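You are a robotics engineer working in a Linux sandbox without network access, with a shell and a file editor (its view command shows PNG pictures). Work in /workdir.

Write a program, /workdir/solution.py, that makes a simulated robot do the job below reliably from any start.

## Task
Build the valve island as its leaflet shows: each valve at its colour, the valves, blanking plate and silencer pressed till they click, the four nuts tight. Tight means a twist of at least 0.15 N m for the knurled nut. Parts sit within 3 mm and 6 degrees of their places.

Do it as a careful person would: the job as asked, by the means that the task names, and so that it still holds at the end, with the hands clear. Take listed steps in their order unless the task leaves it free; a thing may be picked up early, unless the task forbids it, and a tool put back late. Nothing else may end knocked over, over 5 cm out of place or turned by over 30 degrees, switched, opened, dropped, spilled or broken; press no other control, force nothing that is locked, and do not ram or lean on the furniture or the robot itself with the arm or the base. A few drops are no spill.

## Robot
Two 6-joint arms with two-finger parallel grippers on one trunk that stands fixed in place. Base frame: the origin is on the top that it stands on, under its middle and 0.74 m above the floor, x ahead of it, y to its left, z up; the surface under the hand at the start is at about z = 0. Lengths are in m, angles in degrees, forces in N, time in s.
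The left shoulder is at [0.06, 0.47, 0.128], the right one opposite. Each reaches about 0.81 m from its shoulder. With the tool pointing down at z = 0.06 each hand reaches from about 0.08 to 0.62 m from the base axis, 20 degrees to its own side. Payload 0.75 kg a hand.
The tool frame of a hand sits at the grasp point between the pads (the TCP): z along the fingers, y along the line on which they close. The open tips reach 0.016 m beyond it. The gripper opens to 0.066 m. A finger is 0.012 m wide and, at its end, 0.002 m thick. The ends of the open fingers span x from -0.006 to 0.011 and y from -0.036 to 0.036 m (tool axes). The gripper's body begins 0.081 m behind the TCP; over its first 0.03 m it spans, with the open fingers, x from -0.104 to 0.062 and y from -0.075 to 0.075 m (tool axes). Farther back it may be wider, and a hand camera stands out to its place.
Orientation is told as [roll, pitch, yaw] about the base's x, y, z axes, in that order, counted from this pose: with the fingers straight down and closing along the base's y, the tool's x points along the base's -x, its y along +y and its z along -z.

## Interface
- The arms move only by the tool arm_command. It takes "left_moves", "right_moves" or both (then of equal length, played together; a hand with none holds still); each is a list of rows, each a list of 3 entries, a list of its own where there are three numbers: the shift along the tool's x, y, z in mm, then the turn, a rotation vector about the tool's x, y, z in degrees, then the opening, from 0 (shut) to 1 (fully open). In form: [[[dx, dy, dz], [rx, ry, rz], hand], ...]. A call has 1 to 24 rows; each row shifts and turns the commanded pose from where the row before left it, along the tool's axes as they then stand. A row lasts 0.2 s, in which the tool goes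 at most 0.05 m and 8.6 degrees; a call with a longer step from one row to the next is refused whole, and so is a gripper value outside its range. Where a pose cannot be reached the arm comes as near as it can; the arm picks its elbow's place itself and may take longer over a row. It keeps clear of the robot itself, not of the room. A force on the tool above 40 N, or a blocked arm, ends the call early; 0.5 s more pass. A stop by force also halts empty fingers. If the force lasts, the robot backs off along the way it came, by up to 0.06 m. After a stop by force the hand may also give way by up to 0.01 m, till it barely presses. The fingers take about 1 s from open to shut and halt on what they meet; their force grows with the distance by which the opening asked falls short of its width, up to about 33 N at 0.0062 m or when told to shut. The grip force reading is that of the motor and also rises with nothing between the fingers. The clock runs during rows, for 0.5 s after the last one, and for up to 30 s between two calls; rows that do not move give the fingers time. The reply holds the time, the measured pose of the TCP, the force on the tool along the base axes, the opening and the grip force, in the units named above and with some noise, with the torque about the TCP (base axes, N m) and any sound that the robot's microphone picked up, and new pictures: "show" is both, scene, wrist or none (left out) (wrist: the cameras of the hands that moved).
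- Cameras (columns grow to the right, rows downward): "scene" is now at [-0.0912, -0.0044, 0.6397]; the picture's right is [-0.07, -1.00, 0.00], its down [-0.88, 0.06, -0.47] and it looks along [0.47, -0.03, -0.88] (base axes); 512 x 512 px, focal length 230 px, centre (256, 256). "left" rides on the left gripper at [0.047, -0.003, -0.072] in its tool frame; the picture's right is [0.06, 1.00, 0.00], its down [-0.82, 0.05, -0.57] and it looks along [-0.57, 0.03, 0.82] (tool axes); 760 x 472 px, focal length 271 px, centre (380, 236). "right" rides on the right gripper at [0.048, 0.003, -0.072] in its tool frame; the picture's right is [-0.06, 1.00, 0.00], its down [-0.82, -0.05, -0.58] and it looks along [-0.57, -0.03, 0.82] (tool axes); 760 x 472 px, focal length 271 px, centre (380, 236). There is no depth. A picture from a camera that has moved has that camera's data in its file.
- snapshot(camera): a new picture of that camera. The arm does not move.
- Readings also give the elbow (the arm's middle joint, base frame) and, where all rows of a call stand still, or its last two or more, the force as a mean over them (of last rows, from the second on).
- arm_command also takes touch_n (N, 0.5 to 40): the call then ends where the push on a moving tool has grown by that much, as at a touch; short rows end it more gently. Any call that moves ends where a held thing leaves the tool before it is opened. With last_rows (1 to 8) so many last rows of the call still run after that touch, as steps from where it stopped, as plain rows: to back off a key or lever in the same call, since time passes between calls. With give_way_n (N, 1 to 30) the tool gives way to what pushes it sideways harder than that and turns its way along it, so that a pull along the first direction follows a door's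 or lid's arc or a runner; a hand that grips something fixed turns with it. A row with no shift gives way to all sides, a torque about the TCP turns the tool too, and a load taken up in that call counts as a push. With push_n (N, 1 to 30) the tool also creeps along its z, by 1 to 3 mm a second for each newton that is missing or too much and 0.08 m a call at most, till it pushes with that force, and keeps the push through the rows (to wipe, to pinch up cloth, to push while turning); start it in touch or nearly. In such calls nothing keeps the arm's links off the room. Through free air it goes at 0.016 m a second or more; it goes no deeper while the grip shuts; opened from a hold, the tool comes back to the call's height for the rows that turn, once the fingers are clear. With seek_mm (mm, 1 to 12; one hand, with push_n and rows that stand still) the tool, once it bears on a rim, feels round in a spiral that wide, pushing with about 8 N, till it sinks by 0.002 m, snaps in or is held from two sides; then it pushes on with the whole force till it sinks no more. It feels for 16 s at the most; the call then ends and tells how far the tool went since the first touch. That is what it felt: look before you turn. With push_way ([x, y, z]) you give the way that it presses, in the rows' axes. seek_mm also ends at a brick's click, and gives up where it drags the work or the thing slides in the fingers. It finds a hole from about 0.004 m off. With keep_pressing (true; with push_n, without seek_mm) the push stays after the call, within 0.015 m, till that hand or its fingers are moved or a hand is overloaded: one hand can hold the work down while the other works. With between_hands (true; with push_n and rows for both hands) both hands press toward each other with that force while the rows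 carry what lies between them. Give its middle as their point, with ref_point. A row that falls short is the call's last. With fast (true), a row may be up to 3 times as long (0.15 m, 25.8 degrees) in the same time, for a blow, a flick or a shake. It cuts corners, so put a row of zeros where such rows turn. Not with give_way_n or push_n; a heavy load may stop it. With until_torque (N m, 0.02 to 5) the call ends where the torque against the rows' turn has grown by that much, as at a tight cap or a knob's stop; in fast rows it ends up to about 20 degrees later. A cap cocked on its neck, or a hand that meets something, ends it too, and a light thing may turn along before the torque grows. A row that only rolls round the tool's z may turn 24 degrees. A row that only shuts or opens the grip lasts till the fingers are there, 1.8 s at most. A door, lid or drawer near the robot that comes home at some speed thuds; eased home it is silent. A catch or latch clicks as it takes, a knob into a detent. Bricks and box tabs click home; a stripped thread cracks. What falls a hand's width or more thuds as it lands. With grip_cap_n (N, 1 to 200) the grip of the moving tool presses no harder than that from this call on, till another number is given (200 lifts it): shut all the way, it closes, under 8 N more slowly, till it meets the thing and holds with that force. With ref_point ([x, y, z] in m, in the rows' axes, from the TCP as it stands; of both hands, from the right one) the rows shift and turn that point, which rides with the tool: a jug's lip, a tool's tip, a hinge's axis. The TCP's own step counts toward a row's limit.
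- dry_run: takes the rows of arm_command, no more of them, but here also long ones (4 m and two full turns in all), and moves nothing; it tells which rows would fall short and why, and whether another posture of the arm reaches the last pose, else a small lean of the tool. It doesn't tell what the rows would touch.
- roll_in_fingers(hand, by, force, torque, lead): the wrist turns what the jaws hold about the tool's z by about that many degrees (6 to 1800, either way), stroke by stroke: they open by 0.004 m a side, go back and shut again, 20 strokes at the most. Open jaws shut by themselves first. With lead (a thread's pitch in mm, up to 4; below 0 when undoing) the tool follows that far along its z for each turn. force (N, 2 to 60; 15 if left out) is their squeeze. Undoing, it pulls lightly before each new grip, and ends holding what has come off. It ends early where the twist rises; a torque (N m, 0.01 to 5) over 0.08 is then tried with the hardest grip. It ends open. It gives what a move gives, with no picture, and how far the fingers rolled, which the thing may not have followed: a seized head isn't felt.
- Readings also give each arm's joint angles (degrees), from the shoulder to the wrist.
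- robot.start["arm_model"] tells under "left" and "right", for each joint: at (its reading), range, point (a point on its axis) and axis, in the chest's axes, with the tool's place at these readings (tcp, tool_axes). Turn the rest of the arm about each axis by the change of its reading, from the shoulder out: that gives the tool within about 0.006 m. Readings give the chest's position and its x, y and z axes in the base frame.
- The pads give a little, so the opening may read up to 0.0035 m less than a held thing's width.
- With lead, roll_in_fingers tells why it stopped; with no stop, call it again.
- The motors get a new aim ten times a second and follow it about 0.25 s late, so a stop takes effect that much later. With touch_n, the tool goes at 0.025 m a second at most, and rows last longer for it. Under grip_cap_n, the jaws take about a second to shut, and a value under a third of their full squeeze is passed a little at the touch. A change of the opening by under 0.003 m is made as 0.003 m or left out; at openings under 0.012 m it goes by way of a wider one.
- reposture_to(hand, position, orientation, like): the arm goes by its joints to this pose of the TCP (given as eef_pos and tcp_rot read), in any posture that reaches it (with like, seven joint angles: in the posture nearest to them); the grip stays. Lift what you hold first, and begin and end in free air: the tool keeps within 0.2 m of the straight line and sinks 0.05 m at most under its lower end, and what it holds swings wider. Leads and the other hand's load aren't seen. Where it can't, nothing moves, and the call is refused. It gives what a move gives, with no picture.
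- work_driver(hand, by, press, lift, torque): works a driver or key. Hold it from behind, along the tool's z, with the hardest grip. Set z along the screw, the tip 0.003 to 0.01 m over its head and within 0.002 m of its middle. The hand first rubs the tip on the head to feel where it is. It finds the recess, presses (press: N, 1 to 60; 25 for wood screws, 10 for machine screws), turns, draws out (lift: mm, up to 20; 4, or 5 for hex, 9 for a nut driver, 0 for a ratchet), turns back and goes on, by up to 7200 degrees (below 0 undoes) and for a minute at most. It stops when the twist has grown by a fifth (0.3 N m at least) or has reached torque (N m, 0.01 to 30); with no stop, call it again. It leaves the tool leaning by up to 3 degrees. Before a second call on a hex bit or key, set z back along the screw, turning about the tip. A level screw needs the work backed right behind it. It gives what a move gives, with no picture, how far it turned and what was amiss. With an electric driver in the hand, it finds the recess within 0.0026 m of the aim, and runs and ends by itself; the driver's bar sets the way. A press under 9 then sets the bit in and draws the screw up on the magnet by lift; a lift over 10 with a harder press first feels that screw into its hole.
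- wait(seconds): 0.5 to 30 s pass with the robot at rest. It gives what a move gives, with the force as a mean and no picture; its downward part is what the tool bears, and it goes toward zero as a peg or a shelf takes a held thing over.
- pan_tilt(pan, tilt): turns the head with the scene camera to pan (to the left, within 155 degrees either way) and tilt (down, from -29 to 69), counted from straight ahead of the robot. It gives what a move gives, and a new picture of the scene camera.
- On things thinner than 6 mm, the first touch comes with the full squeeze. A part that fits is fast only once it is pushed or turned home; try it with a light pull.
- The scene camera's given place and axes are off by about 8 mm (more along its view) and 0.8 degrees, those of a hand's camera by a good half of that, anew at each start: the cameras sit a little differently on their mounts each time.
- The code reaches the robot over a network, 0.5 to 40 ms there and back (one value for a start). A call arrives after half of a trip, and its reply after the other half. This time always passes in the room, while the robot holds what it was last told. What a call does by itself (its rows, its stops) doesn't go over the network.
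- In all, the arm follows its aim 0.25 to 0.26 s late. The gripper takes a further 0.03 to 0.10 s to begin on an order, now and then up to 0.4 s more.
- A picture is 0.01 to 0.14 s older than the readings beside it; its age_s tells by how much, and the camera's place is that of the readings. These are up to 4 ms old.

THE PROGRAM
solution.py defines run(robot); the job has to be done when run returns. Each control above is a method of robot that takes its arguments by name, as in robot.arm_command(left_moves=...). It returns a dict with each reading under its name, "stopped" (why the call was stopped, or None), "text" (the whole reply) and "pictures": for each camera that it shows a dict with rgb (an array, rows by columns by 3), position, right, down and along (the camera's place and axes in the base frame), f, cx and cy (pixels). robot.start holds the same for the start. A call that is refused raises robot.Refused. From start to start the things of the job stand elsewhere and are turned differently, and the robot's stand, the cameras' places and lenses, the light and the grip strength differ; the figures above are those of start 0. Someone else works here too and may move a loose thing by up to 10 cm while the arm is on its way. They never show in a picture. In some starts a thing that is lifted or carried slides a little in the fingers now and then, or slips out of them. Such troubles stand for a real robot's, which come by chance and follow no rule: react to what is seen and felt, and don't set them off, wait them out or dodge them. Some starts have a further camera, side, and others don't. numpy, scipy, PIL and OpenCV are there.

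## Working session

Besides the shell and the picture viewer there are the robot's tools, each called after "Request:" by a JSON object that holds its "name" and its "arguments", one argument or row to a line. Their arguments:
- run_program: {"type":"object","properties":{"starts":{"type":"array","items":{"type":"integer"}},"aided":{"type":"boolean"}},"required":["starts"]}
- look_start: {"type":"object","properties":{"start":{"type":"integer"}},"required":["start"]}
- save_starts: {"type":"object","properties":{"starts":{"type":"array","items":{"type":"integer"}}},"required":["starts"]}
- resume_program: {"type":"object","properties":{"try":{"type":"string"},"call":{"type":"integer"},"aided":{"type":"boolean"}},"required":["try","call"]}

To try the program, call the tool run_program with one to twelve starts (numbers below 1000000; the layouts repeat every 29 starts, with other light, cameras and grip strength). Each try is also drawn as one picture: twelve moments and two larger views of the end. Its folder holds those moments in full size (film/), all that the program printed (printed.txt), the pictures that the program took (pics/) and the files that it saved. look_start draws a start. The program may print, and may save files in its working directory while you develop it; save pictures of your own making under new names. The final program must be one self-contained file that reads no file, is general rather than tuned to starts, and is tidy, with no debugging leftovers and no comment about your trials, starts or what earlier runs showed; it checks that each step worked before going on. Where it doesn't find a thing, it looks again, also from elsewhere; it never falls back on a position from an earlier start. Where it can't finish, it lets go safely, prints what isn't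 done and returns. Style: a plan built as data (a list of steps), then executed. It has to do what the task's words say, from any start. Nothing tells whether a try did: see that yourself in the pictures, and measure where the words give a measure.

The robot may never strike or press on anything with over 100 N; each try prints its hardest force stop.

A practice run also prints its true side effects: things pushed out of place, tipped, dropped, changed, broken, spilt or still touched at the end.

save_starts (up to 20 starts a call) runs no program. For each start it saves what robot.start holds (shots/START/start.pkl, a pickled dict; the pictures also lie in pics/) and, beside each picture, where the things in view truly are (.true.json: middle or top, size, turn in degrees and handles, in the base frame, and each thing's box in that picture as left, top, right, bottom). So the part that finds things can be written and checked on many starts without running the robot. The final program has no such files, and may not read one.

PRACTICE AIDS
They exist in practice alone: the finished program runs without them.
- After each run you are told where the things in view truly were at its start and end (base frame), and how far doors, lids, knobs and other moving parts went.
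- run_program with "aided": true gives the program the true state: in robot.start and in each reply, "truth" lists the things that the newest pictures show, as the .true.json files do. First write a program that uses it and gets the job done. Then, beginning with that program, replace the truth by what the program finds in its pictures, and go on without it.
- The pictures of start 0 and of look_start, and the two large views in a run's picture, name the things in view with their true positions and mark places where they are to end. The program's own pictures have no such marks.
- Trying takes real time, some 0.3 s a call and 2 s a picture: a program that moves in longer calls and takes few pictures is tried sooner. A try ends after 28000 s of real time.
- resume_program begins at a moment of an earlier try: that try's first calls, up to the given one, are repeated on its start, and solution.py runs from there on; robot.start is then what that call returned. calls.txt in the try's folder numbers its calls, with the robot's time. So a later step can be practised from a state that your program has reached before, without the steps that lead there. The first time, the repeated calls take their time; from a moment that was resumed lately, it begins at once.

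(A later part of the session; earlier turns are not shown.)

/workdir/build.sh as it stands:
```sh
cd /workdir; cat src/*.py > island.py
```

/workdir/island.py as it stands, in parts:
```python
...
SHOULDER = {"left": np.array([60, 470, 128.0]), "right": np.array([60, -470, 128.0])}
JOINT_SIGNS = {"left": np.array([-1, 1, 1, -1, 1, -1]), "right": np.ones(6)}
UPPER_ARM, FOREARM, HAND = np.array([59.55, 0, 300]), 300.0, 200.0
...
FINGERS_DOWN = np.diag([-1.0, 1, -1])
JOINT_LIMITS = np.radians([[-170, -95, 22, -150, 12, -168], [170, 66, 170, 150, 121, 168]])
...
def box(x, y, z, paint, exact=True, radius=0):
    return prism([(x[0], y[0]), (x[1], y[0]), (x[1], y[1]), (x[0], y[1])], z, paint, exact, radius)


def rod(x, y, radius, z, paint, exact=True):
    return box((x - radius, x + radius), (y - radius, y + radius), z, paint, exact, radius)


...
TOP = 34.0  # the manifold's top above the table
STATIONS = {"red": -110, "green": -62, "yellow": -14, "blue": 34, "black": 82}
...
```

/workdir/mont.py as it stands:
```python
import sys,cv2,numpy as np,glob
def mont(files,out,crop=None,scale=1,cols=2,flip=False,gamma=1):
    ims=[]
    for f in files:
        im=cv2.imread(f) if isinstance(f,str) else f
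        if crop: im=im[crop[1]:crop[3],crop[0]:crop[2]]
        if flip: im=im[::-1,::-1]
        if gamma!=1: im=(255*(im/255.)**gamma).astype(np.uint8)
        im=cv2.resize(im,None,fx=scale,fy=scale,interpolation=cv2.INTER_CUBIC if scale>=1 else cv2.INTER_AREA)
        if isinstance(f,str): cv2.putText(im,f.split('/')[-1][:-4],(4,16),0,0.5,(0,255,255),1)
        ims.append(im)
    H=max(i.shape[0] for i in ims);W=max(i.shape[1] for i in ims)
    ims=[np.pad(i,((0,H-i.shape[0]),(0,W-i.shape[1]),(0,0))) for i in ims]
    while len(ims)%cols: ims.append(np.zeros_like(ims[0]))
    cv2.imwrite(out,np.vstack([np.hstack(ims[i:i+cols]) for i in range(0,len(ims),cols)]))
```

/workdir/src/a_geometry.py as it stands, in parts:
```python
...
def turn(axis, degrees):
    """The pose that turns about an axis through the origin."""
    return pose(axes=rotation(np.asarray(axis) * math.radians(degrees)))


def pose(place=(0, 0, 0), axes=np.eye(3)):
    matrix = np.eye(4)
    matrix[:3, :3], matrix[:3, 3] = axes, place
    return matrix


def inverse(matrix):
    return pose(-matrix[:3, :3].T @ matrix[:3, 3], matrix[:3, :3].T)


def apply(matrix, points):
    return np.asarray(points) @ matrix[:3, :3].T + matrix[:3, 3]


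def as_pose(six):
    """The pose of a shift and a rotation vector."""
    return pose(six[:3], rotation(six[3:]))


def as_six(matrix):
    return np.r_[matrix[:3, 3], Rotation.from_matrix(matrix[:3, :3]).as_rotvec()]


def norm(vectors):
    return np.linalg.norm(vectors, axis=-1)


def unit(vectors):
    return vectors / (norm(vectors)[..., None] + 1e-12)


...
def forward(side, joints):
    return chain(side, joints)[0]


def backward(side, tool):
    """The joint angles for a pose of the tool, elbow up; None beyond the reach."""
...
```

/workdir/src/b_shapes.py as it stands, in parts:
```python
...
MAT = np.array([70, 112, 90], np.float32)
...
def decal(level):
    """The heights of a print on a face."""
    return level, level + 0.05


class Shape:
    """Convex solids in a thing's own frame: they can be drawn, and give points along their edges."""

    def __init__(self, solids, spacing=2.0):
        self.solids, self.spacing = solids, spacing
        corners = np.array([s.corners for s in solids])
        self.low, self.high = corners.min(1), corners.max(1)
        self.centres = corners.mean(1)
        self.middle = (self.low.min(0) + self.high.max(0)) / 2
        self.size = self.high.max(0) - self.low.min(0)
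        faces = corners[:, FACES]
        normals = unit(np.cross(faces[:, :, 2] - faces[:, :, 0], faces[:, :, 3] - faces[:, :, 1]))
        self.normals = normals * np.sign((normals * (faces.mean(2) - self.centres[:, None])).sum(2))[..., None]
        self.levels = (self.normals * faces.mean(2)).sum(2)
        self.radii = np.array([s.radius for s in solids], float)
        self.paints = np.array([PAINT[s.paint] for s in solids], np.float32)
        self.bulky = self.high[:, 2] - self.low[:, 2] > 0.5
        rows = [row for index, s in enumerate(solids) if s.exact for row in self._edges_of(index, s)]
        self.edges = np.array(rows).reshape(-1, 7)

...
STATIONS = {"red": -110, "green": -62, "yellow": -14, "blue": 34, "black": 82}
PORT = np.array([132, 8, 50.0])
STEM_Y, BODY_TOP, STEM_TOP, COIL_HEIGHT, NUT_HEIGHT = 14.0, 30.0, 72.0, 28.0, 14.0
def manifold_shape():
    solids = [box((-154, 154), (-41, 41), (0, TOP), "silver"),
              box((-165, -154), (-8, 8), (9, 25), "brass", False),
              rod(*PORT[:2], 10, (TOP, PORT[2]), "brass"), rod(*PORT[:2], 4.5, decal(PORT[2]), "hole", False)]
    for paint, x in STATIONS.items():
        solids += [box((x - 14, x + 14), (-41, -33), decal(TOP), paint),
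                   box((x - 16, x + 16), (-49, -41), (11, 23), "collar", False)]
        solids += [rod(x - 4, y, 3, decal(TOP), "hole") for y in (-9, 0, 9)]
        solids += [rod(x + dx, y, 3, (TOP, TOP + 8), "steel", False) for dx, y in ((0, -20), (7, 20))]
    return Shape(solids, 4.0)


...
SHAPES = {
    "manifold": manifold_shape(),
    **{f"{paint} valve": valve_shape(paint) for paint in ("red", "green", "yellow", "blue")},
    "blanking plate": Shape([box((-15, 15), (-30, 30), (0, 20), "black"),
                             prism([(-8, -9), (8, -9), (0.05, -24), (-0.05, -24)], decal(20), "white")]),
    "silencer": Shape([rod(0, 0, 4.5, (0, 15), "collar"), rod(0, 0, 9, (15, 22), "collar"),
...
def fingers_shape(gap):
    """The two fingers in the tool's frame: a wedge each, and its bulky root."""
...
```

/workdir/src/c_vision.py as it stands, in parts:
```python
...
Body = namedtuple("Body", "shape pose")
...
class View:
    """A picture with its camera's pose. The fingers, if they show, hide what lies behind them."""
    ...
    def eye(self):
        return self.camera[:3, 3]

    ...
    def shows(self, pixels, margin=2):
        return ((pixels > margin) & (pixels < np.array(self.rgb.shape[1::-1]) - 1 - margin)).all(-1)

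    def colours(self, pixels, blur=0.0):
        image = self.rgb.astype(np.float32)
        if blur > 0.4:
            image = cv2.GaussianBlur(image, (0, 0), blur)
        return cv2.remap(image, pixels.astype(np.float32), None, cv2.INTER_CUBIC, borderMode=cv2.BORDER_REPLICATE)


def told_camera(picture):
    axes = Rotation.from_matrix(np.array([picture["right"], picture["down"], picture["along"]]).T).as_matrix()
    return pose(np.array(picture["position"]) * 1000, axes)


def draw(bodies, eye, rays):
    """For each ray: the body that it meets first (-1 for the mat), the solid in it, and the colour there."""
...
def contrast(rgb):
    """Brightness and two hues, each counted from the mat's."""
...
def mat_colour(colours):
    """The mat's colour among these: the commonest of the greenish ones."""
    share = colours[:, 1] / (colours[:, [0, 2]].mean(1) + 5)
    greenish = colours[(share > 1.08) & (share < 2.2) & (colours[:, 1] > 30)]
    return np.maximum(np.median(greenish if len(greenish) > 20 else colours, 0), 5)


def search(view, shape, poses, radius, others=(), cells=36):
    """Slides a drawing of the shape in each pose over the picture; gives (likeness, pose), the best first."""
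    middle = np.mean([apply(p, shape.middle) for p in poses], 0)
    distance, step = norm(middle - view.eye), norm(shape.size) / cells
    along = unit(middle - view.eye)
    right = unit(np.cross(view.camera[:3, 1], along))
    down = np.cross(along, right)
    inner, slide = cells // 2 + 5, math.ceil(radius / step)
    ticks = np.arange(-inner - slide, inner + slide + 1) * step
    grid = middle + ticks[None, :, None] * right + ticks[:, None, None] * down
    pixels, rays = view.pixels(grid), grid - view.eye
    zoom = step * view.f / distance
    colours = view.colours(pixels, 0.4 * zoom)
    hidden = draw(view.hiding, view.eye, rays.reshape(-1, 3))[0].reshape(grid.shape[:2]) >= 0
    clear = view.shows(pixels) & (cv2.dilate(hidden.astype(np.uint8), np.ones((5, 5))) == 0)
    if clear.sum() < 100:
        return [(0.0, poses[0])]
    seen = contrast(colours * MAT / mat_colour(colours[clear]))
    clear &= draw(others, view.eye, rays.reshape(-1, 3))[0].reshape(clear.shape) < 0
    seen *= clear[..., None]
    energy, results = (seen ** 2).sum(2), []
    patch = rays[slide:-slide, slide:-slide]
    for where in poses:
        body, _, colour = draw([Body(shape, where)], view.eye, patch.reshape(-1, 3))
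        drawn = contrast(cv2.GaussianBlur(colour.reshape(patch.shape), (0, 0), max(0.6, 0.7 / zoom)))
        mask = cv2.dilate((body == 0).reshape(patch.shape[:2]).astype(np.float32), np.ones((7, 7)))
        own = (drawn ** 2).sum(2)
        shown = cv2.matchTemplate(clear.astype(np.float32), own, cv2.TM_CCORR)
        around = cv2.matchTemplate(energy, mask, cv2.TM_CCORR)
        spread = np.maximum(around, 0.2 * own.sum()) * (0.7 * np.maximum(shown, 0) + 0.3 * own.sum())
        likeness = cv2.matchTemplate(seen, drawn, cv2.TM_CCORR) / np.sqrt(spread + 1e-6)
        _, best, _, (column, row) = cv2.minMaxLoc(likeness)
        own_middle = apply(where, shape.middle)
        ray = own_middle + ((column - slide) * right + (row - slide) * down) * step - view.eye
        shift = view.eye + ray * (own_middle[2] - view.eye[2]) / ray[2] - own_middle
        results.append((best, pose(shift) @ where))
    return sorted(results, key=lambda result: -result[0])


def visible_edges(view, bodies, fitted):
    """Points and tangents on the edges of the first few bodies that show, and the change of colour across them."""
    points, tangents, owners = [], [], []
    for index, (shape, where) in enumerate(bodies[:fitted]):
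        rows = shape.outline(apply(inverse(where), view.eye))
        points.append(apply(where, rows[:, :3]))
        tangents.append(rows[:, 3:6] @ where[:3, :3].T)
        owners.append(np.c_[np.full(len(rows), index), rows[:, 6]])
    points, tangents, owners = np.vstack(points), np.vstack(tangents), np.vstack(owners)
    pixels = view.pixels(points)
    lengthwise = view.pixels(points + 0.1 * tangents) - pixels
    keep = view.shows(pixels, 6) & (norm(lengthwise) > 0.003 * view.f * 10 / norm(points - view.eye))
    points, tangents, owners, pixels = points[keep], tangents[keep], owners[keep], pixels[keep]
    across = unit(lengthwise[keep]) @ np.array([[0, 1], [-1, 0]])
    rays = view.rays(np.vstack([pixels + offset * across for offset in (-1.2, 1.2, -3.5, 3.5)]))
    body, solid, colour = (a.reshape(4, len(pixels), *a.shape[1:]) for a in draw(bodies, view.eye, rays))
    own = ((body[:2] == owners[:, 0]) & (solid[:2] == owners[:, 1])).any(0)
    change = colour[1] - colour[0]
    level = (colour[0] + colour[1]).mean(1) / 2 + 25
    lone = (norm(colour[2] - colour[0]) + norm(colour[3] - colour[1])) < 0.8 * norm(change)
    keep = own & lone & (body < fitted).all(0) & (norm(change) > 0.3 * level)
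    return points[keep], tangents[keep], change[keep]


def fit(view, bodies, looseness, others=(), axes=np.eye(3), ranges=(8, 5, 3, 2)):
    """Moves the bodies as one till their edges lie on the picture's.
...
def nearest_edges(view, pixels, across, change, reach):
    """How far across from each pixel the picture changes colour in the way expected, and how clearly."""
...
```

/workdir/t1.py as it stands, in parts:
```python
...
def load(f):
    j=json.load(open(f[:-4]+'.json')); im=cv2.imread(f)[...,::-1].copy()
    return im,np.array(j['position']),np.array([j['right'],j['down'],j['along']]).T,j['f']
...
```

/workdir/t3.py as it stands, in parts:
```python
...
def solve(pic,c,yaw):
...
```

View /workdir/v/a.png

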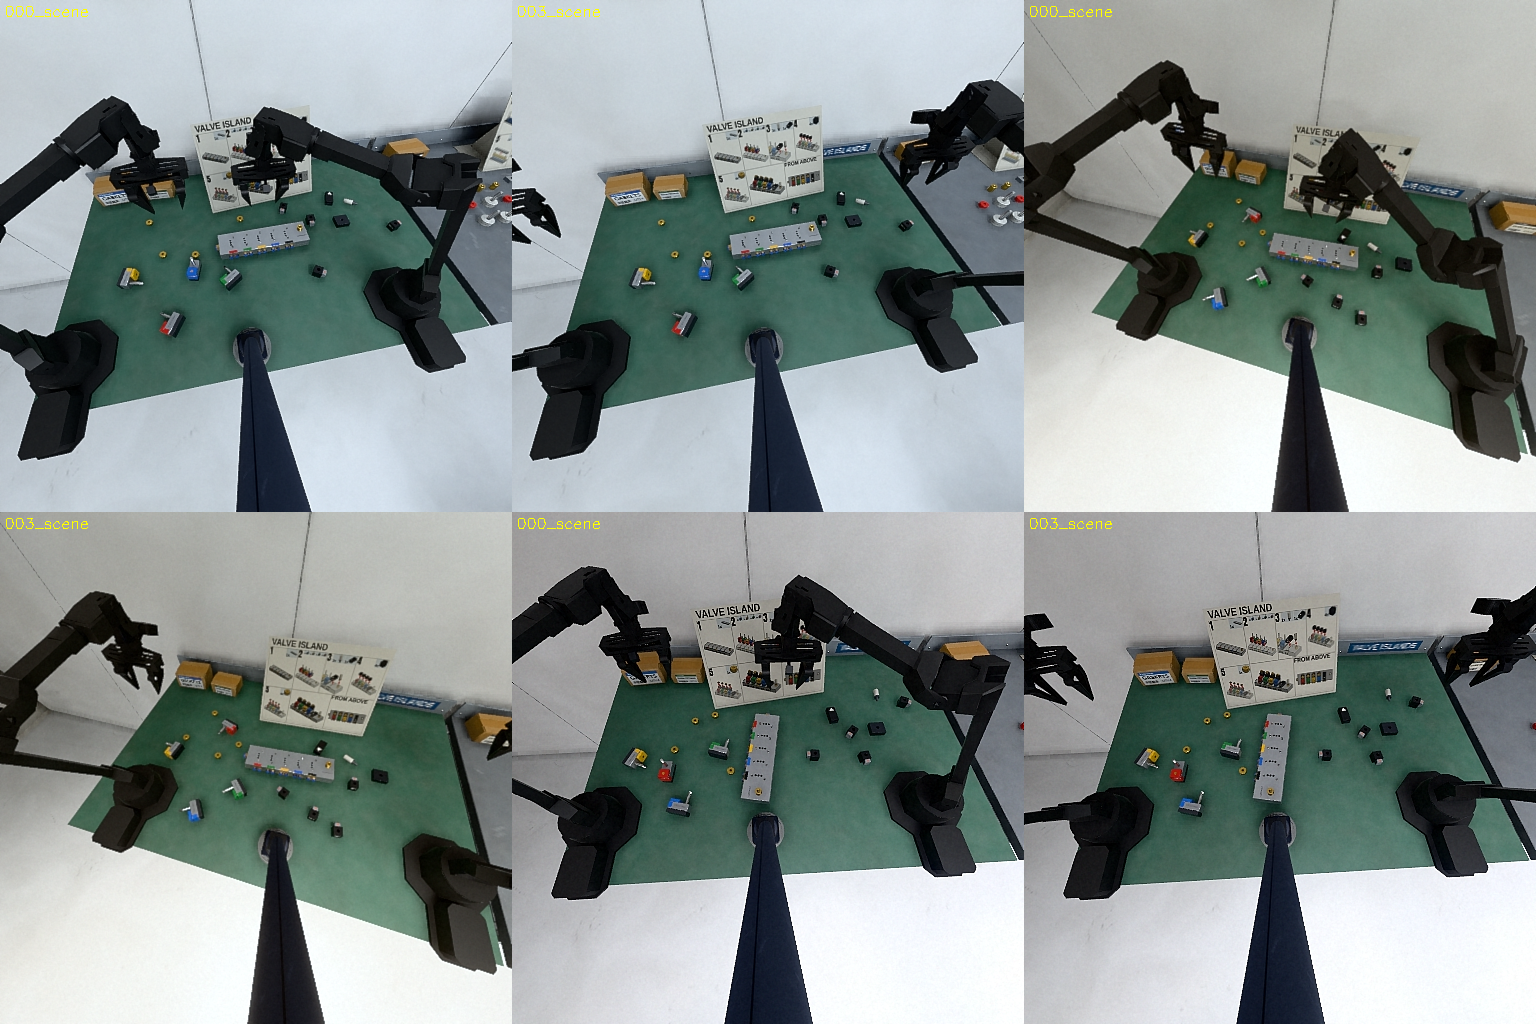

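```bash
cd /workdir && cat > src/d_arm.py <<'E'
# ---------------------------------------------------------------- one arm

FULL_GAP = 66.0
PLAY = np.radians([0.17, 0.6, 0.34, 0.03, 0.12, 0.08])  # how far a joint's aim leads it before it follows
NEAR_ENOUGH = np.radians([0.025, 0.06, 0.04, 0.06, 0.05, 0.12])
SOFTNESS = np.radians([0.3, 0.3, 0.3, 0.65, 0.65, 0.65]) / 1000  # how far a joint yields to a N mm


class Arm:
    """Speaks in true poses: the readings are corrected by the joints' offsets and the camera's true mount."""

    def __init__(self, robot, side):
        self.robot, self.side = robot, side
        self.offsets, self.opening = np.zeros(6), FULL_GAP
        self.note(robot.start)
        self.aim = self.read.copy()
        self.told_mount = inverse(forward(side, self.read)) @ told_camera(robot.start["pictures"][side])
        self.mount = self.told_mount

    def note(self, reply):
        def reading(name):
            return np.array(reply[f"{self.side}_{name}"], float)

        axes = Rotation.from_euler("xyz", reading("tcp_rot"), degrees=True).as_matrix() @ FINGERS_DOWN
        coarse = np.radians(np.delete(reading("joint angles"), 2)) * JOINT_SIGNS[self.side]
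        self.read = self.refined(coarse, pose(reading("eef_pos") * 1000, axes))
        self.gap, self.force = float(reading("finger_gap")) * 1000, reading("ft_force")

    def refined(self, coarse, tool):
        """The joint readings with the finer digits that the reading of the tool's pose has."""
        fine = backward(self.side, tool)
        return fine if fine is not None and np.abs(fine - coarse).max() < 0.01 else coarse

    @property
    def joints(self):
        return self.read + self.offsets

    @property
    def tool(self):
        return forward(self.side, self.joints)

    def reach(self, tool):
        """The true joint angles for a pose of the tool, or None if the arm can't take it."""
        joints = backward(self.side, tool)
        if joints is not None and (joints > JOINT_LIMITS[0]).all() and (joints < JOINT_LIMITS[1]).all():
            return joints if np.linalg.norm(tool[:3, 3] - HAND * tool[:3, 2] - SHOULDER[self.side]) < 602 else None
        return None

    def send(self, rows, **options):
        reply = self.robot.arm_command(**{f"{self.side}_moves": rows}, **options)
        self.note(reply)
        return reply

    def row(self, aim):
        """The row that takes the commanded pose on to these joint readings."""
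        step = as_six(inverse(forward(self.side, self.aim)) @ forward(self.side, aim))
        self.aim = aim
        return [step[:3].tolist(), np.degrees(step[3:]).tolist(), self.opening / FULL_GAP]

    def follow(self, path, stride=30.0, rest=0, **options):
        """Goes through true joint angles, taking up each joint's play; gives the last reply."""
        lead, last = np.clip(self.aim - self.read, -PLAY, PLAY), self.joints
        self.aim, rows = self.read + lead, []
        for joints in path:
            way = np.sign(joints - last) * (np.abs(joints - last) > NEAR_ENOUGH)
            lead, joints = np.where(way != 0, way * PLAY, lead), np.where(way != 0, joints, last)
            rows += [self.row(between - self.offsets + lead) for between in steps(self.side, last, joints, stride)]
            last = joints
        rows += [self.row(self.aim)] * rest
        for first in range(0, len(rows), 24):
            reply = self.send(rows[first:first + 24], **options)
            if reply["stopped"]:
                self.aim = self.read.copy()
                break
        return reply

    def line(self, goal, spacing=15.0):
        """Joint angles along the straight way to a pose of the tool, as far as the arm can take them."""
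        start = self.tool
        six = as_six(inverse(start) @ goal)
        count = max(1, math.ceil(norm(six[:3]) / spacing))
        path = [self.reach(start @ as_pose(six * (index + 1) / count)) for index in range(count)]
        return [joints for joints in path if joints is not None]

    def settle(self, goal, within=0.5, tries=5):
        """Corrects the tool's pose till it is that near the goal."""
        joints = backward(self.side, goal)
        for _ in range(tries):
            miss = as_six(inverse(goal) @ self.tool)
            if norm(miss[:2]) < within and abs(miss[2]) < 2 * within and norm(miss[3:]) < 0.02 * within:
                return True
            if joints is None or self.follow([joints], rest=1)["stopped"]:
                break
        return False

    def grip(self, opening, **options):
        self.opening = min(opening, FULL_GAP)
        return self.send([self.row(self.aim)] * 3, **options)

    def photograph(self):
        """A picture of the hand's camera, and the joint readings that go with it."""
        picture = self.robot.snapshot(camera=self.side)["pictures"][self.side]
        return picture, self.refined(self.read, told_camera(picture) @ inverse(self.told_mount))

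    def view(self, shot=None):
        picture, read = shot or self.photograph()
        tool = forward(self.side, read + self.offsets)
        return View(picture, tool @ self.mount, Body(fingers_shape(self.gap), tool))


def steps(side, start, end, stride):
    """Joint angles from after the start to the end, at most a stride and 6 degrees of the tool apart."""
    tools = [forward(side, start + (end - start) * share) for share in np.linspace(0, 1, 9)]
    moves = np.array([as_six(inverse(a) @ b) for a, b in zip(tools, tools[1:])])
    count = max(1, math.ceil(8 * max(norm(moves[:, :3]).max() / stride, norm(moves[:, 3:]).max() / math.radians(6))))
    return [start + (end - start) * (index + 1) / count for index in range(count)]


Sighting = namedtuple("Sighting", "arm read seen sharpness")


def calibrate(arms, sightings, manifold):
    """Sets the arms' offsets and mounts so that all sightings of the manifold agree on where it stands.

    Gives that pose, and how badly each sighting misses it, in units of its own uncertainty.
    """
    floor = np.diag(np.r_[[0.25] * 3, np.radians([0.12] * 3)] ** 2)
    weights = [np.linalg.cholesky(np.linalg.inv(np.linalg.inv(s.sharpness + 1e-4 * np.eye(6)) + floor)).T
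               for s in sightings]
    spread = np.r_[np.radians([1.5, 0.6, 0.6, 3, 1.5, 0.8]), 3, 3, 4, np.radians([0.5] * 3)]

    def adopt(values):
        for arm, own in zip(arms, values[3:].reshape(-1, 12) * spread):
            arm.offsets, arm.mount = own[:6], arm.told_mount @ as_pose(own[6:])
        return manifold @ as_pose([values[0], values[1], 0, 0, 0, values[2] / 100])

    def misses(values):
        where = adopt(values)
        cameras = [forward(s.arm.side, s.read + s.arm.offsets) @ s.arm.mount for s in sightings]
        return np.concatenate([w @ as_six(inverse(camera @ s.seen) @ where)
                               for w, camera, s in zip(weights, cameras, sightings)] + [values[3:], values[:3] / 50])

    result = least_squares(misses, np.zeros(3 + 12 * len(arms)), loss="soft_l1", f_scale=2, max_nfev=30)
    return adopt(result.x), norm(result.fun[:6 * len(sightings)].reshape(-1, 6))


E
python - <<'E'
import re
s=open('/workdir/src/c_vision.py').read()
a=s.index('def search('); b=s.index('def visible_edges')
s=s[:a]+'''def search(view, shape, poses, radius, others=(), cells=36):
    """Slides a drawing of the shape in each pose over the table; gives (likeness, pose), the best first."""
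    middle = np.mean([apply(p, shape.middle) for p in poses], 0)
    distance = norm(middle - view.eye)
    step = max(norm(shape.size) / cells, 0.7 * distance / view.f)
    corners = np.vstack([apply(p, shape.corners) for p in poses]) - view.eye
    cast = view.eye + corners * (middle[2] - view.eye[2]) / np.minimum(corners[:, 2:], -1)
    inner, slide = min(math.ceil(np.abs(cast - middle).max() / step) + 3, 2 * cells), math.ceil(radius / step)
    ticks = np.arange(-inner - slide, inner + slide + 1) * step
    grid = middle + ticks[None, :, None] * X + ticks[:, None, None] * Y
    pixels, rays = view.pixels(grid), grid - view.eye
    zoom = step * view.f / distance
    colours = view.colours(pixels, 0.4 * zoom)
    clear = view.shows(pixels) & ~view.covers(view.hiding, pixels, 4)
    if clear.sum() < 100:
        return [(0.0, poses[0])]
    seen = contrast(colours * MAT / mat_colour(colours[clear]))
    clear &= ~view.covers(others, pixels, 1)
    seen *= clear[..., None]
    energy, results = (seen ** 2).sum(2), []
    patch = rays[slide:-slide, slide:-slide]
    for where in poses:
        body, _, colour = draw([Body(shape, where)], view.eye, patch.reshape(-1, 3))
        drawn = contrast(cv2.GaussianBlur(colour.reshape(patch.shape), (0, 0), max(0.6, 0.7 / zoom)))
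        mask = cv2.dilate((body == 0).reshape(patch.shape[:2]).astype(np.float32), np.ones((7, 7)))
        own = (drawn ** 2).sum(2)
        shown = cv2.matchTemplate(clear.astype(np.float32), own, cv2.TM_CCORR)
        around = cv2.matchTemplate(energy, mask, cv2.TM_CCORR)
        spread = np.maximum(around, 0.2 * own.sum()) * (0.7 * np.maximum(shown, 0) + 0.3 * own.sum())
        likeness = cv2.matchTemplate(seen, drawn, cv2.TM_CCORR) / np.sqrt(spread + 1e-6)
        _, best, _, (column, row) = cv2.minMaxLoc(likeness)
        results.append((best, pose([(column - slide) * step, (row - slide) * step, 0]) @ where))
    return sorted(results, key=lambda result: -result[0])


'''+s[b:]
s=s.replace('''    def colours(self, pixels, blur=0.0):''','''    def cover(self, bodies, margin=0):
        """The part of the picture that the bodies take up, with a margin in pixels."""
        mask = np.zeros(self.rgb.shape[:2], np.uint8)
        for shape, where in bodies:
            for corners in apply(where, shape.hulls):
                ahead = (corners - self.eye) @ self.camera[:3, 2] > 5
                if ahead.sum() > 2:
                    outline = np.clip(self.pixels(corners[ahead]), -5000, 5000).round().astype(np.int32)
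                    cv2.fillConvexPoly(mask, cv2.convexHull(outline), 1)
        return cv2.dilate(mask, np.ones((2 * margin + 1, 2 * margin + 1)))

    def covers(self, bodies, pixels, margin=0):
        return cv2.remap(self.cover(bodies, margin), pixels.astype(np.float32), None, cv2.INTER_NEAREST) > 0

    def colours(self, pixels, blur=0.0):''')
open('/workdir/src/c_vision.py','w').write(s)
s=open('/workdir/src/b_shapes.py').read()
s=s.replace('''        rows = [row for index''','''        self.hulls = np.array([hull(s) for s, bulky in zip(solids, self.bulky) if bulky])
        self.corners = self.hulls.reshape(-1, 3)
        rows = [row for index''')
s=s.replace('''class Shape:''','''def hull(solid):
    """Sixteen points that span the solid."""
    if not solid.radius:
        return np.vstack([solid.corners] * 2)
    x, y, _ = solid.corners.mean(0)
    return np.array([(x + solid.radius * math.cos(a), y + solid.radius * math.sin(a), z)
                     for z in solid.corners[[0, 4], 2] for a in np.arange(8) * math.pi / 4])


class Shape:''')
open('/workdir/src/b_shapes.py','w').write(s)
E
sh build.sh
cat > t14.py <<'E'
from dev import *
class R: pass
for run in sys.argv[1:]:
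    st,log=pickle.load(open(run+'/log.pkl','rb'))
    r=R(); r.start=st
    arms={h:Arm(r,h) for h in SHOULDER}
    m=[x for x in st['truth'] if 'manifold' in x['name']][0]
    M=pose(np.array(m['centre'])*[1000,1000,0])@turn(Z,m['yaw'])@pose([5.5,4,0]); S=SHAPES['manifold']
    shots=[]
    for i,(n,k,o) in enumerate(log):
        if n!='snapshot' or k['camera']=='scene': continue
        h=k['camera'];pic=o['pictures'][h];a=arms[h]; a.note(log[i-1][2])
        shots.append((a,(pic,a.refined(a.read,told_camera(pic)@inverse(a.told_mount)))))
    W=M
    for rnd in range(2):
        ss=[];qs=[]
        for a,sh in shots[::4] if rnd==0 else shots:
            v=a.view(sh)
            if rnd==0: f=fit(v,[Body(S,search(v,S,[M@turn(Z,a) for a in range(-12,13,4)],45,cells=80)[0][1])],[15,15,15,5,5,5],ranges=(14,10,7,5,3,2))
            else: f=fit(v,[Body(S,W)],[3,3,3,1,1,1],ranges=(5,3,2))
            qs.append(f.quality)
            if f.quality>0.6: ss.append(Sighting(a,sh[1],inverse(v.camera)@f.pose,f.sharpness))
        t=time.time(); W,e=calibrate(list(arms.values()),ss,M)
        print(run,len(ss),len(qs),'q',np.percentile(qs,[0,10,50]),'miss',np.percentile(e,[50,90,100]),'W',as_six(inverse(M)@W)[[0,1,5]]*[1,1,57],'%.1fs'%(time.time()-t))
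        for a in arms.values(): print('  ',np.degrees(a.offsets),as_six(inverse(a.told_mount)@a.mount)*[1,1,1,57,57,57],a.mount[:3,3])
    pickle.dump((W,[(a.view(sh).camera,a.view(sh).hiding[0].pose,sh[0]) for a,sh in shots[::2]]),open(run+'/views.pkl','wb'))
E
python t14.py runs/006_start13 runs/006_start17 runs/006_start25
```

```text
runs/006_start13 16 18 q [0.36 0.65 0.88] miss [1.8  3.27 3.93] W [-1.99  2.68  0.13] 0.7s
   [ 1.15  0.1  -0.07 -2.04  0.37 -1.27] [ 1.31 -0.71  1.51 -0.12  0.17 -0.43] [ 47.19  -1.37 -69.77]
   [ 1.17  0.35 -0.45 -2.09 -1.57  0.77] [-0.03 -0.68 -0.89  0.39 -0.36  0.09] [ 48.11   4.19 -72.61]
runs/006_start13 72 72 q [0.72 0.8  0.87] miss [ 2.14  5.38 10.4 ] W [-2.16  3.57  0.29] 2.9s
   [ 1.26  0.1  -0.04 -2.09  0.33 -1.35] [ 1.04 -0.39  1.27 -0.08  0.19 -0.42] [ 47.06  -1.64 -70.16]
   [ 1.1   0.28 -0.25 -2.16 -1.66  0.59] [ 0.61 -0.5  -0.81  0.26 -0.25  0.07] [ 47.88   4.81 -72.65]
runs/006_start17 14 18 q [0.16 0.28 0.87] miss [1.87 5.63 9.65] W [-2.41 -3.62  0.98] 0.6s
   [-0.89  0.27 -0.13  2.81  0.91 -0.79] [-0.74  5.3   1.93 -0.12  0.61  0.05] [ 41.69  -3.39 -72.62]
   [ 1.25 -0.06  0.56 -1.6  -1.89  0.48] [-1.98  0.34  2.47  0.07 -0.41  0.  ] [ 44.29   0.47 -71.05]
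runs/006_start17 72 72 q [0.76 0.83 0.9 ] miss [ 2.68  5.91 10.32] W [-3.06 -2.52  1.01] 2.6s
   [-0.79  0.15 -0.12  2.83  0.97 -0.73] [-0.8   4.25  2.6  -0.19  0.6   0.07] [ 42.16  -3.48 -71.47]
   [ 1.32  0.2   0.06 -1.9  -1.65  0.57] [-1.62  1.08  2.76  0.29 -0.38  0.05] [ 43.5    0.79 -71.24]
runs/006_start25 17 18 q [0.32 0.79 0.9 ] miss [2.45 6.79 9.13] W [-5.84 -2.35  0.85] 1.0s
   [ 2.44 -0.02 -0.31 -4.79  1.32 -1.88] [-0.12 -2.39 -7.07  0.   -0.03 -0.74] [ 53.37  -3.26 -75.36]
   [-0.09  0.88 -1.37  1.57 -1.23 -1.43] [-0.92 -4.73 -8.94 -0.12  0.07 -0.48] [ 57.77   1.67 -76.91]
runs/006_start25 72 72 q [0.77 0.83 0.93] miss [1.89 5.69 8.3 ] W [-6.19 -1.69  0.84] 3.6s
   [ 2.43 -0.04 -0.27 -4.78  1.16 -1.85] [-0.12 -2.37 -7.33  0.07 -0.04 -0.75] [ 53.49  -3.28 -75.59]
   [-0.15  0.49 -0.87  1.59 -1.48 -1.5 ] [-1.3  -5.24 -8.26 -0.19  0.16 -0.4 ] [ 57.81   1.3  -76.06]
```

```bash
cd /workdir && cat > refine.py <<'E'
from dev import *
from scipy.spatial import cKDTree
from scipy.sparse import lil_matrix
def refine(build,params,groups,loose=(3,3,3,2,2,2),sigma=3.0,rounds=(4,3,2,2),fixed=(),per_view=None):
    """groups: list of [pose, [views], others]; params: dict"""
    names=[n for n in params if n not in fixed]; p0=np.array([params[n] for n in names],float); p=p0.copy()
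    mk=lambda p: build(**{**params,**dict(zip(names,p))})
    for reach in rounds:
        S=mk(p); D=[mk(p+0.01*e) for e in np.eye(len(p))]
        nv=sum(len(g[1]) for g in groups)
        N=len(p)+6*len(groups)+3*nv; A=[];b=[];w=[];qs=[];vi=0
        for gi,(W,views,others) in enumerate(groups):
            for v in views:
                vi+=1
                pts,tan,ch=visible_edges(v,[Body(S,W)]+list(others)+v.hiding,1)
                if len(pts)<10: continue
                rows=S.outline(apply(inverse(W),v.eye)); loc=apply(inverse(W),pts)
                own=rows[cKDTree(rows[:,:6]).query(np.c_[loc,tan@W[:3,:3]])[1],6].astype(int)
                share=(loc-S.low[own])/(S.high[own]-S.low[own])
                px=v.pixels(pts); ac=unit(v.pixels(pts+0.1*tan)-px)@np.array([[0,1],[-1,0]])
                off,st=nearest_edges(v,px,ac,ch,reach)
                J=np.zeros((len(pts),N))
                for k,d in enumerate(D): J[:,k]=((v.pixels(apply(W,d.low[own]+share*(d.high[own]-d.low[own])))-px)*ac).sum(1)/0.01
                for k,e in enumerate(np.eye(6)*1e-4): J[:,len(p)+6*gi+k]=((v.pixels(apply(W@as_pose(e),loc))-px)*ac).sum(1)*1e4
                for k,e in enumerate(np.eye(3)*1e-2): J[:,len(p)+6*len(groups)+3*(vi-1)+k]=((v.pixels(pts+e)-px)*ac).sum(1)*1e2
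                A.append(J.astype(np.float32));b.append(off);w.append(st);qs.append(np.mean((abs(off)<1)&(st>.25)))
        A=np.vstack(A);b=np.concatenate(b);w=np.concatenate(w)
        pri=np.r_[np.full(len(p),1/sigma**2),np.tile(1/np.r_[loose[:3],np.radians(loose[3:])]**2,len(groups)),np.full(3*nv,1/(per_view or 1e-3)**2)]
        x=np.zeros(N)
        for width in (reach,reach/2,reach/3,reach/4):
            ww=(w/(1+((A@x-b)/width)**2)**2).astype(np.float32); H=(A.T@(A*ww[:,None])).astype(float)+np.diag(pri)
            g=A.T@(ww*b); g[:len(p)]+=(p0-p)/sigma**2; x=np.linalg.solve(H,g)
        p=p+x[:len(p)]
        for gi,g in enumerate(groups): g[0]=g[0]@as_pose(x[len(p)+6*gi:][:6])
    sd=np.sqrt(np.diag(np.linalg.inv(H)))[:len(p)]
    print('quality',np.percentile(qs,[0,10,50]),' '.join(f'{n}={a:.2f}({s:.2f})' for n,a,s in zip(names,p,sd)))
    return {**params,**dict(zip(names,p))}
def ortho(view,frame,u,v,res=0.1,grid=5,gamma=0.7):
    """frame: pose whose xy plane is shown"""
    us=np.arange(u[0],u[1],res);vs=np.arange(v[1],v[0],-res)
    P=np.stack([*np.meshgrid(us,vs),np.zeros((len(vs),len(us)))],-1)
    im=np.clip(view.colours(view.pixels(apply(frame,P))),0,255)[...,::-1]
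    im=np.ascontiguousarray((255*(im/255)**gamma).astype(np.uint8))
    for a in np.arange(np.ceil(u[0]/grid)*grid,u[1],grid):
        for c in np.arange(np.ceil(v[0]/grid)*grid,v[1],grid):
            cv2.circle(im,(int((a-u[0])/res),int((v[1]-c)/res)),3 if a==0 or c==0 else 1,(255,0,255),-1)
    return im
E
cat > t15.py <<'E'
from refine import *
def build(L,Wd,TOP,px,py,pr,ph,hr,pitch,x0,lw,ly,dx,dy,dr,p1x,p1y,p2x,p2y,pinr,pinh):
    solids=[box((-L,L),(-Wd,Wd),(0,TOP),'silver'),box((-165,-L),(-8,8),(9,25),'brass',False),rod(px,py,pr,(TOP,TOP+ph),'brass'),rod(px,py,hr,decal(TOP+ph),'hole')]
    for i,paint in enumerate(STATIONS):
        x=x0+pitch*i
        solids+=[box((x-lw,x+lw),(-Wd,ly),decal(TOP),paint),box((x-16,x+16),(-49,-Wd),(11,23),'collar',False)]
        solids+=[rod(x+dx,y,dr,decal(TOP),'hole') for y in (-dy,0,dy)]
        solids+=[rod(x+a,y,pinr,(TOP,TOP+pinh),'steel',False) for a,y in ((p1x,p1y),(p2x,p2y))]
    return Shape(solids,4.0)
P=dict(L=154,Wd=41,TOP=34,px=132,py=8,pr=10,ph=16,hr=4.5,pitch=48,x0=-110,lw=14,ly=-33,dx=-4,dy=9,dr=3,p1x=0,p1y=-20,p2x=7,p2y=20,pinr=3,pinh=8)
groups=[]
for run in ('13','17','25'):
    W,V=pickle.load(open(f'runs/006_start{run}/views.pkl','rb'))
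    for c,t,pic in V[::2]:
        v=View(pic,c,Body(fingers_shape(66),t)); groups.append([fit(v,[Body(SHAPES['manifold'],W)],[3,3,3,1,1,1],ranges=(5,3,2)).pose,[v],[]])
P=refine(build,P,groups,fixed=('pitch','p1x','p1y','p2x','p2y','pinr','pinh'),rounds=(5,4,3,2))
ims=[]
for W,(v,),_ in sorted(groups,key=lambda g:norm(g[1][0].eye-apply(g[0],[110,0,34])))[:6]:
    print(apply(inverse(W),v.eye))
    ims.append(ortho(v,W@pose([0,0,P['TOP']]),(55,160),(-55,50),0.21))
mont(ims,'v/a.png',cols=3)
E
python t15.py
```

```text
quality [0.88 0.92 0.96] L=154.22(0.06) Wd=41.49(0.02) TOP=33.68(0.30) px=132.27(0.11) py=7.85(0.07) pr=9.31(0.05) ph=15.10(0.16) hr=4.28(0.11) x0=-110.03(0.08) lw=13.88(0.04) ly=-32.73(0.03) dx=-3.98(0.05) dy=9.02(0.02) dr=3.05(0.01)
[ 52.27 -24.44 174.54]
[ 25.43  52.53 159.21]
[ 13.03  16.94 188.12]
[ 93.43 -40.94 223.08]
[ 94.75  57.99 220.47]
[ 14.95 -64.68 198.42]
```

View /workdir/v/a.png

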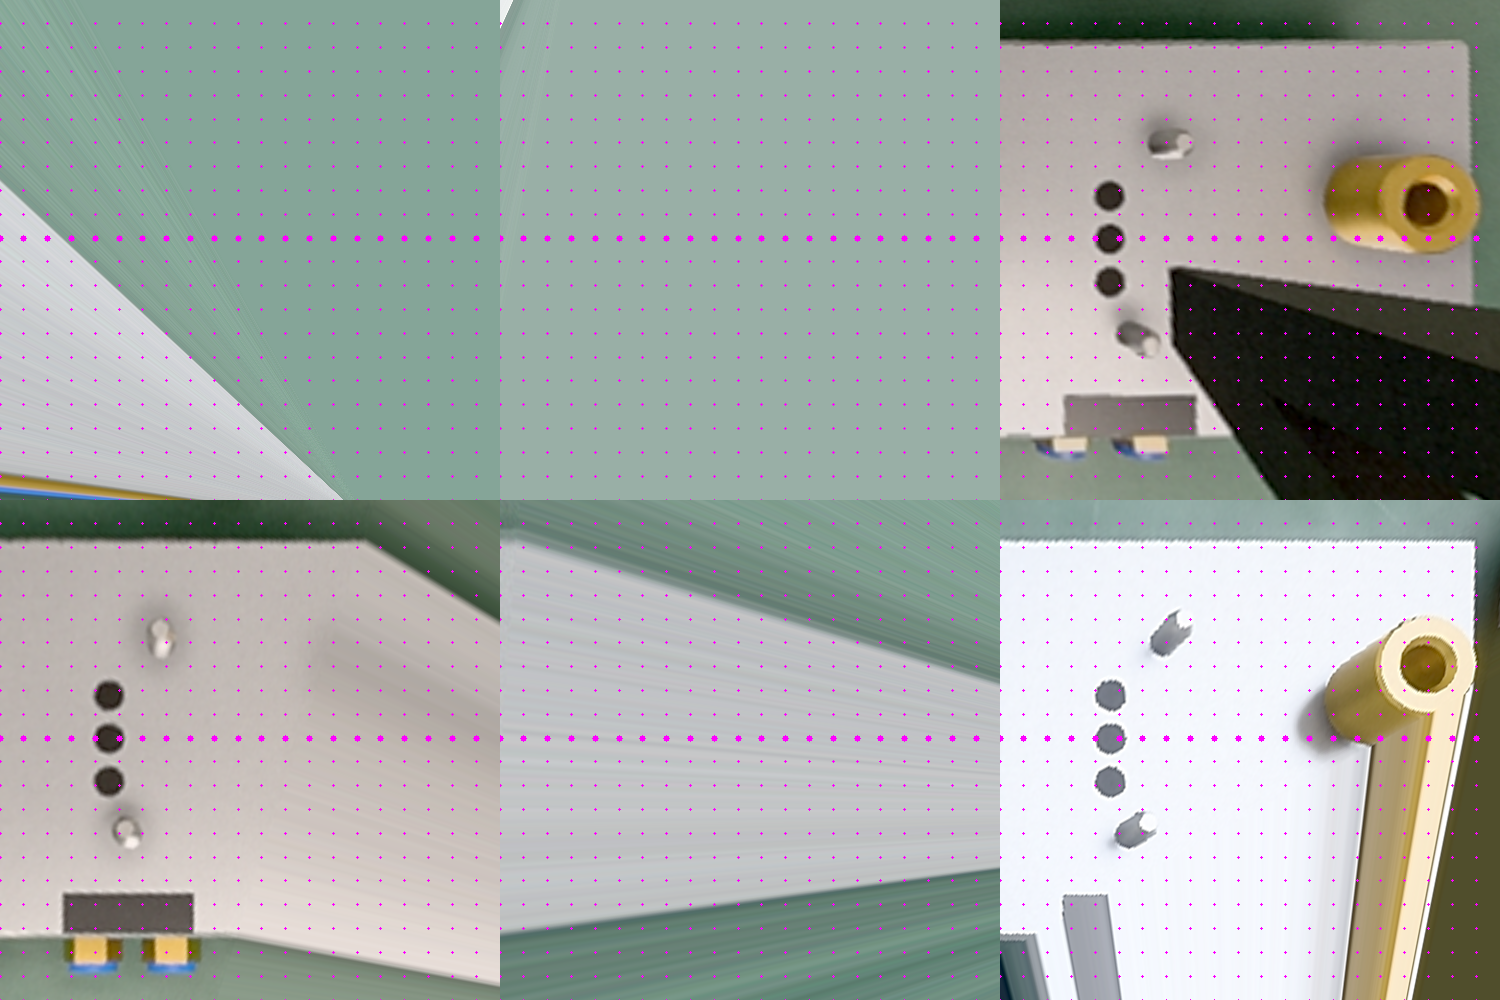

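```bash
cd /workdir && python - <<'E'
s=open('src/b_shapes.py').read()
s=s.replace('''box((-154, 154), (-41, 41), (0, TOP), "silver")''','''box((-154.2, 154.2), (-41.5, 41.5), (0, TOP), "silver")''')
s=s.replace('''rod(*PORT[:2], 10, (TOP, PORT[2]), "brass")''','''rod(*PORT[:2], 9.4, (TOP, PORT[2]), "brass")''').replace("132, 8, 50.0","132, 8, 49.5")
s=s.replace('''(-41, -33), decal''','''(-41.5, -32.8), decal''').replace("(-49, -41), (11","(-49, -41.5), (11")
open('src/b_shapes.py','w').write(s)
s=open('t14.py').read()
s+='''    for a in arms.values():
        own=[x for x in ss if x.arm is a]; W1,e=calibrate([a],own,M)
        print('  alone',np.percentile(e,[50,90,100]),as_six(inverse(M)@W1)[[0,1,5]]*[1,1,57],np.degrees(a.offsets),a.mount[:3,3])
        ref=[forward(a.side,x.read+a.offsets) for x in own]
        for k in range(3):
            W2,e=calibrate([a],own[k::4][:8],M); d=np.array([as_six(inverse(inverse(W1)@r)@inverse(W2)@forward(a.side,x.read+a.offsets)) for r,x in zip(ref,own)])
            print('     8 only: tool error rms',np.sqrt((d**2).mean(0))*[1,1,1,57,57,57])
'''
open('t14.py','w').write(s)
E
sh build.sh; python t14.py runs/006_start13 runs/006_start17 runs/006_start25 | grep -v '^   \['
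```

```text
runs/006_start13 16 18 q [0.17 0.73 0.92] miss [2.42 4.36 6.35] W [-1.68  4.44  0.18] 0.8s
runs/006_start13 72 72 q [0.8  0.9  0.95] miss [2.6  4.86 9.69] W [-2.25  4.02  0.22] 3.4s
  alone [2.35 3.44 4.26] [ 3.14 -7.8  -1.07] [ 0.09  0.1  -0.08 -1.97  0.38 -1.22] [ 47.38  -1.66 -70.33]
     8 only: tool error rms [0.57 0.53 1.2  0.19 0.19 0.08]
     8 only: tool error rms [0.79 0.91 1.15 0.34 0.36 0.11]
     8 only: tool error rms [0.17 0.2  0.16 0.02 0.03 0.02]
  alone [3.25 6.4  9.79] [ 3.14 10.5  -0.66] [ 0.08  0.17 -0.19 -2.24 -1.76  0.53] [ 48.72   4.93 -72.47]
     8 only: tool error rms [0.59 0.6  1.06 0.14 0.12 0.05]
     8 only: tool error rms [1.33 1.65 2.48 0.19 0.21 0.2 ]
     8 only: tool error rms [0.29 0.34 0.41 0.17 0.15 0.04]
runs/006_start17 14 18 q [0.15 0.3  0.94] miss [2.23 7.23 9.52] W [-2.64 -2.08  1.21] 0.7s
runs/006_start17 72 72 q [0.76 0.92 0.96] miss [2.69 5.56 9.8 ] W [-3.19 -2.06  1.09] 3.8s
  alone [1.32 2.48 3.83] [-6.37  3.71  1.29] [-0.05  0.19 -0.16  3.01  1.02 -0.45] [ 42.67  -3.39 -72.14]
     8 only: tool error rms [0.05 0.06 0.18 0.03 0.03 0.03]
     8 only: tool error rms [0.21 0.2  0.87 0.06 0.05 0.03]
     8 only: tool error rms [0.09 0.12 0.29 0.02 0.01 0.04]
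  alone [3.84 6.37 7.04] [3.52 8.42 0.32] [ 0.08  0.11  0.18 -2.1  -1.69  0.2 ] [ 43.82   0.57 -71.68]
     8 only: tool error rms [0.3  0.35 0.36 0.07 0.06 0.08]
     8 only: tool error rms [0.64 0.57 2.55 0.12 0.11 0.06]
     8 only: tool error rms [0.62 0.75 0.22 0.11 0.08 0.09]
runs/006_start25 17 18 q [0.33 0.85 0.95] miss [ 2.91  6.62 10.46] W [-5.97 -2.27  0.82] 0.8s
runs/006_start25 72 72 q [0.83 0.92 0.97] miss [2.58 5.66 8.12] W [-6.45 -1.93  0.82] 4.3s
  alone [2.1  3.1  3.76] [11.11  9.72 -1.28] [ 0.12 -0.09 -0.27 -4.85  1.02 -1.96] [ 53.66  -3.21 -75.59]
     8 only: tool error rms [0.08 0.09 0.08 0.06 0.05 0.05]
     8 only: tool error rms [0.52 0.48 0.97 0.26 0.3  0.07]
     8 only: tool error rms [0.08 0.07 0.05 0.03 0.03 0.02]
  alone [3.43 6.54 7.24] [-4.75 -3.57  0.73] [ 0.03  0.43 -0.87  1.6  -1.7  -1.24] [ 57.99   1.51 -76.16]
     8 only: tool error rms [0.41 0.46 0.88 0.1  0.09 0.05]
     8 only: tool error rms [0.52 0.55 1.17 0.14 0.13 0.05]
     8 only: tool error rms [0.49 0.56 0.48 0.11 0.09 0.08]
```

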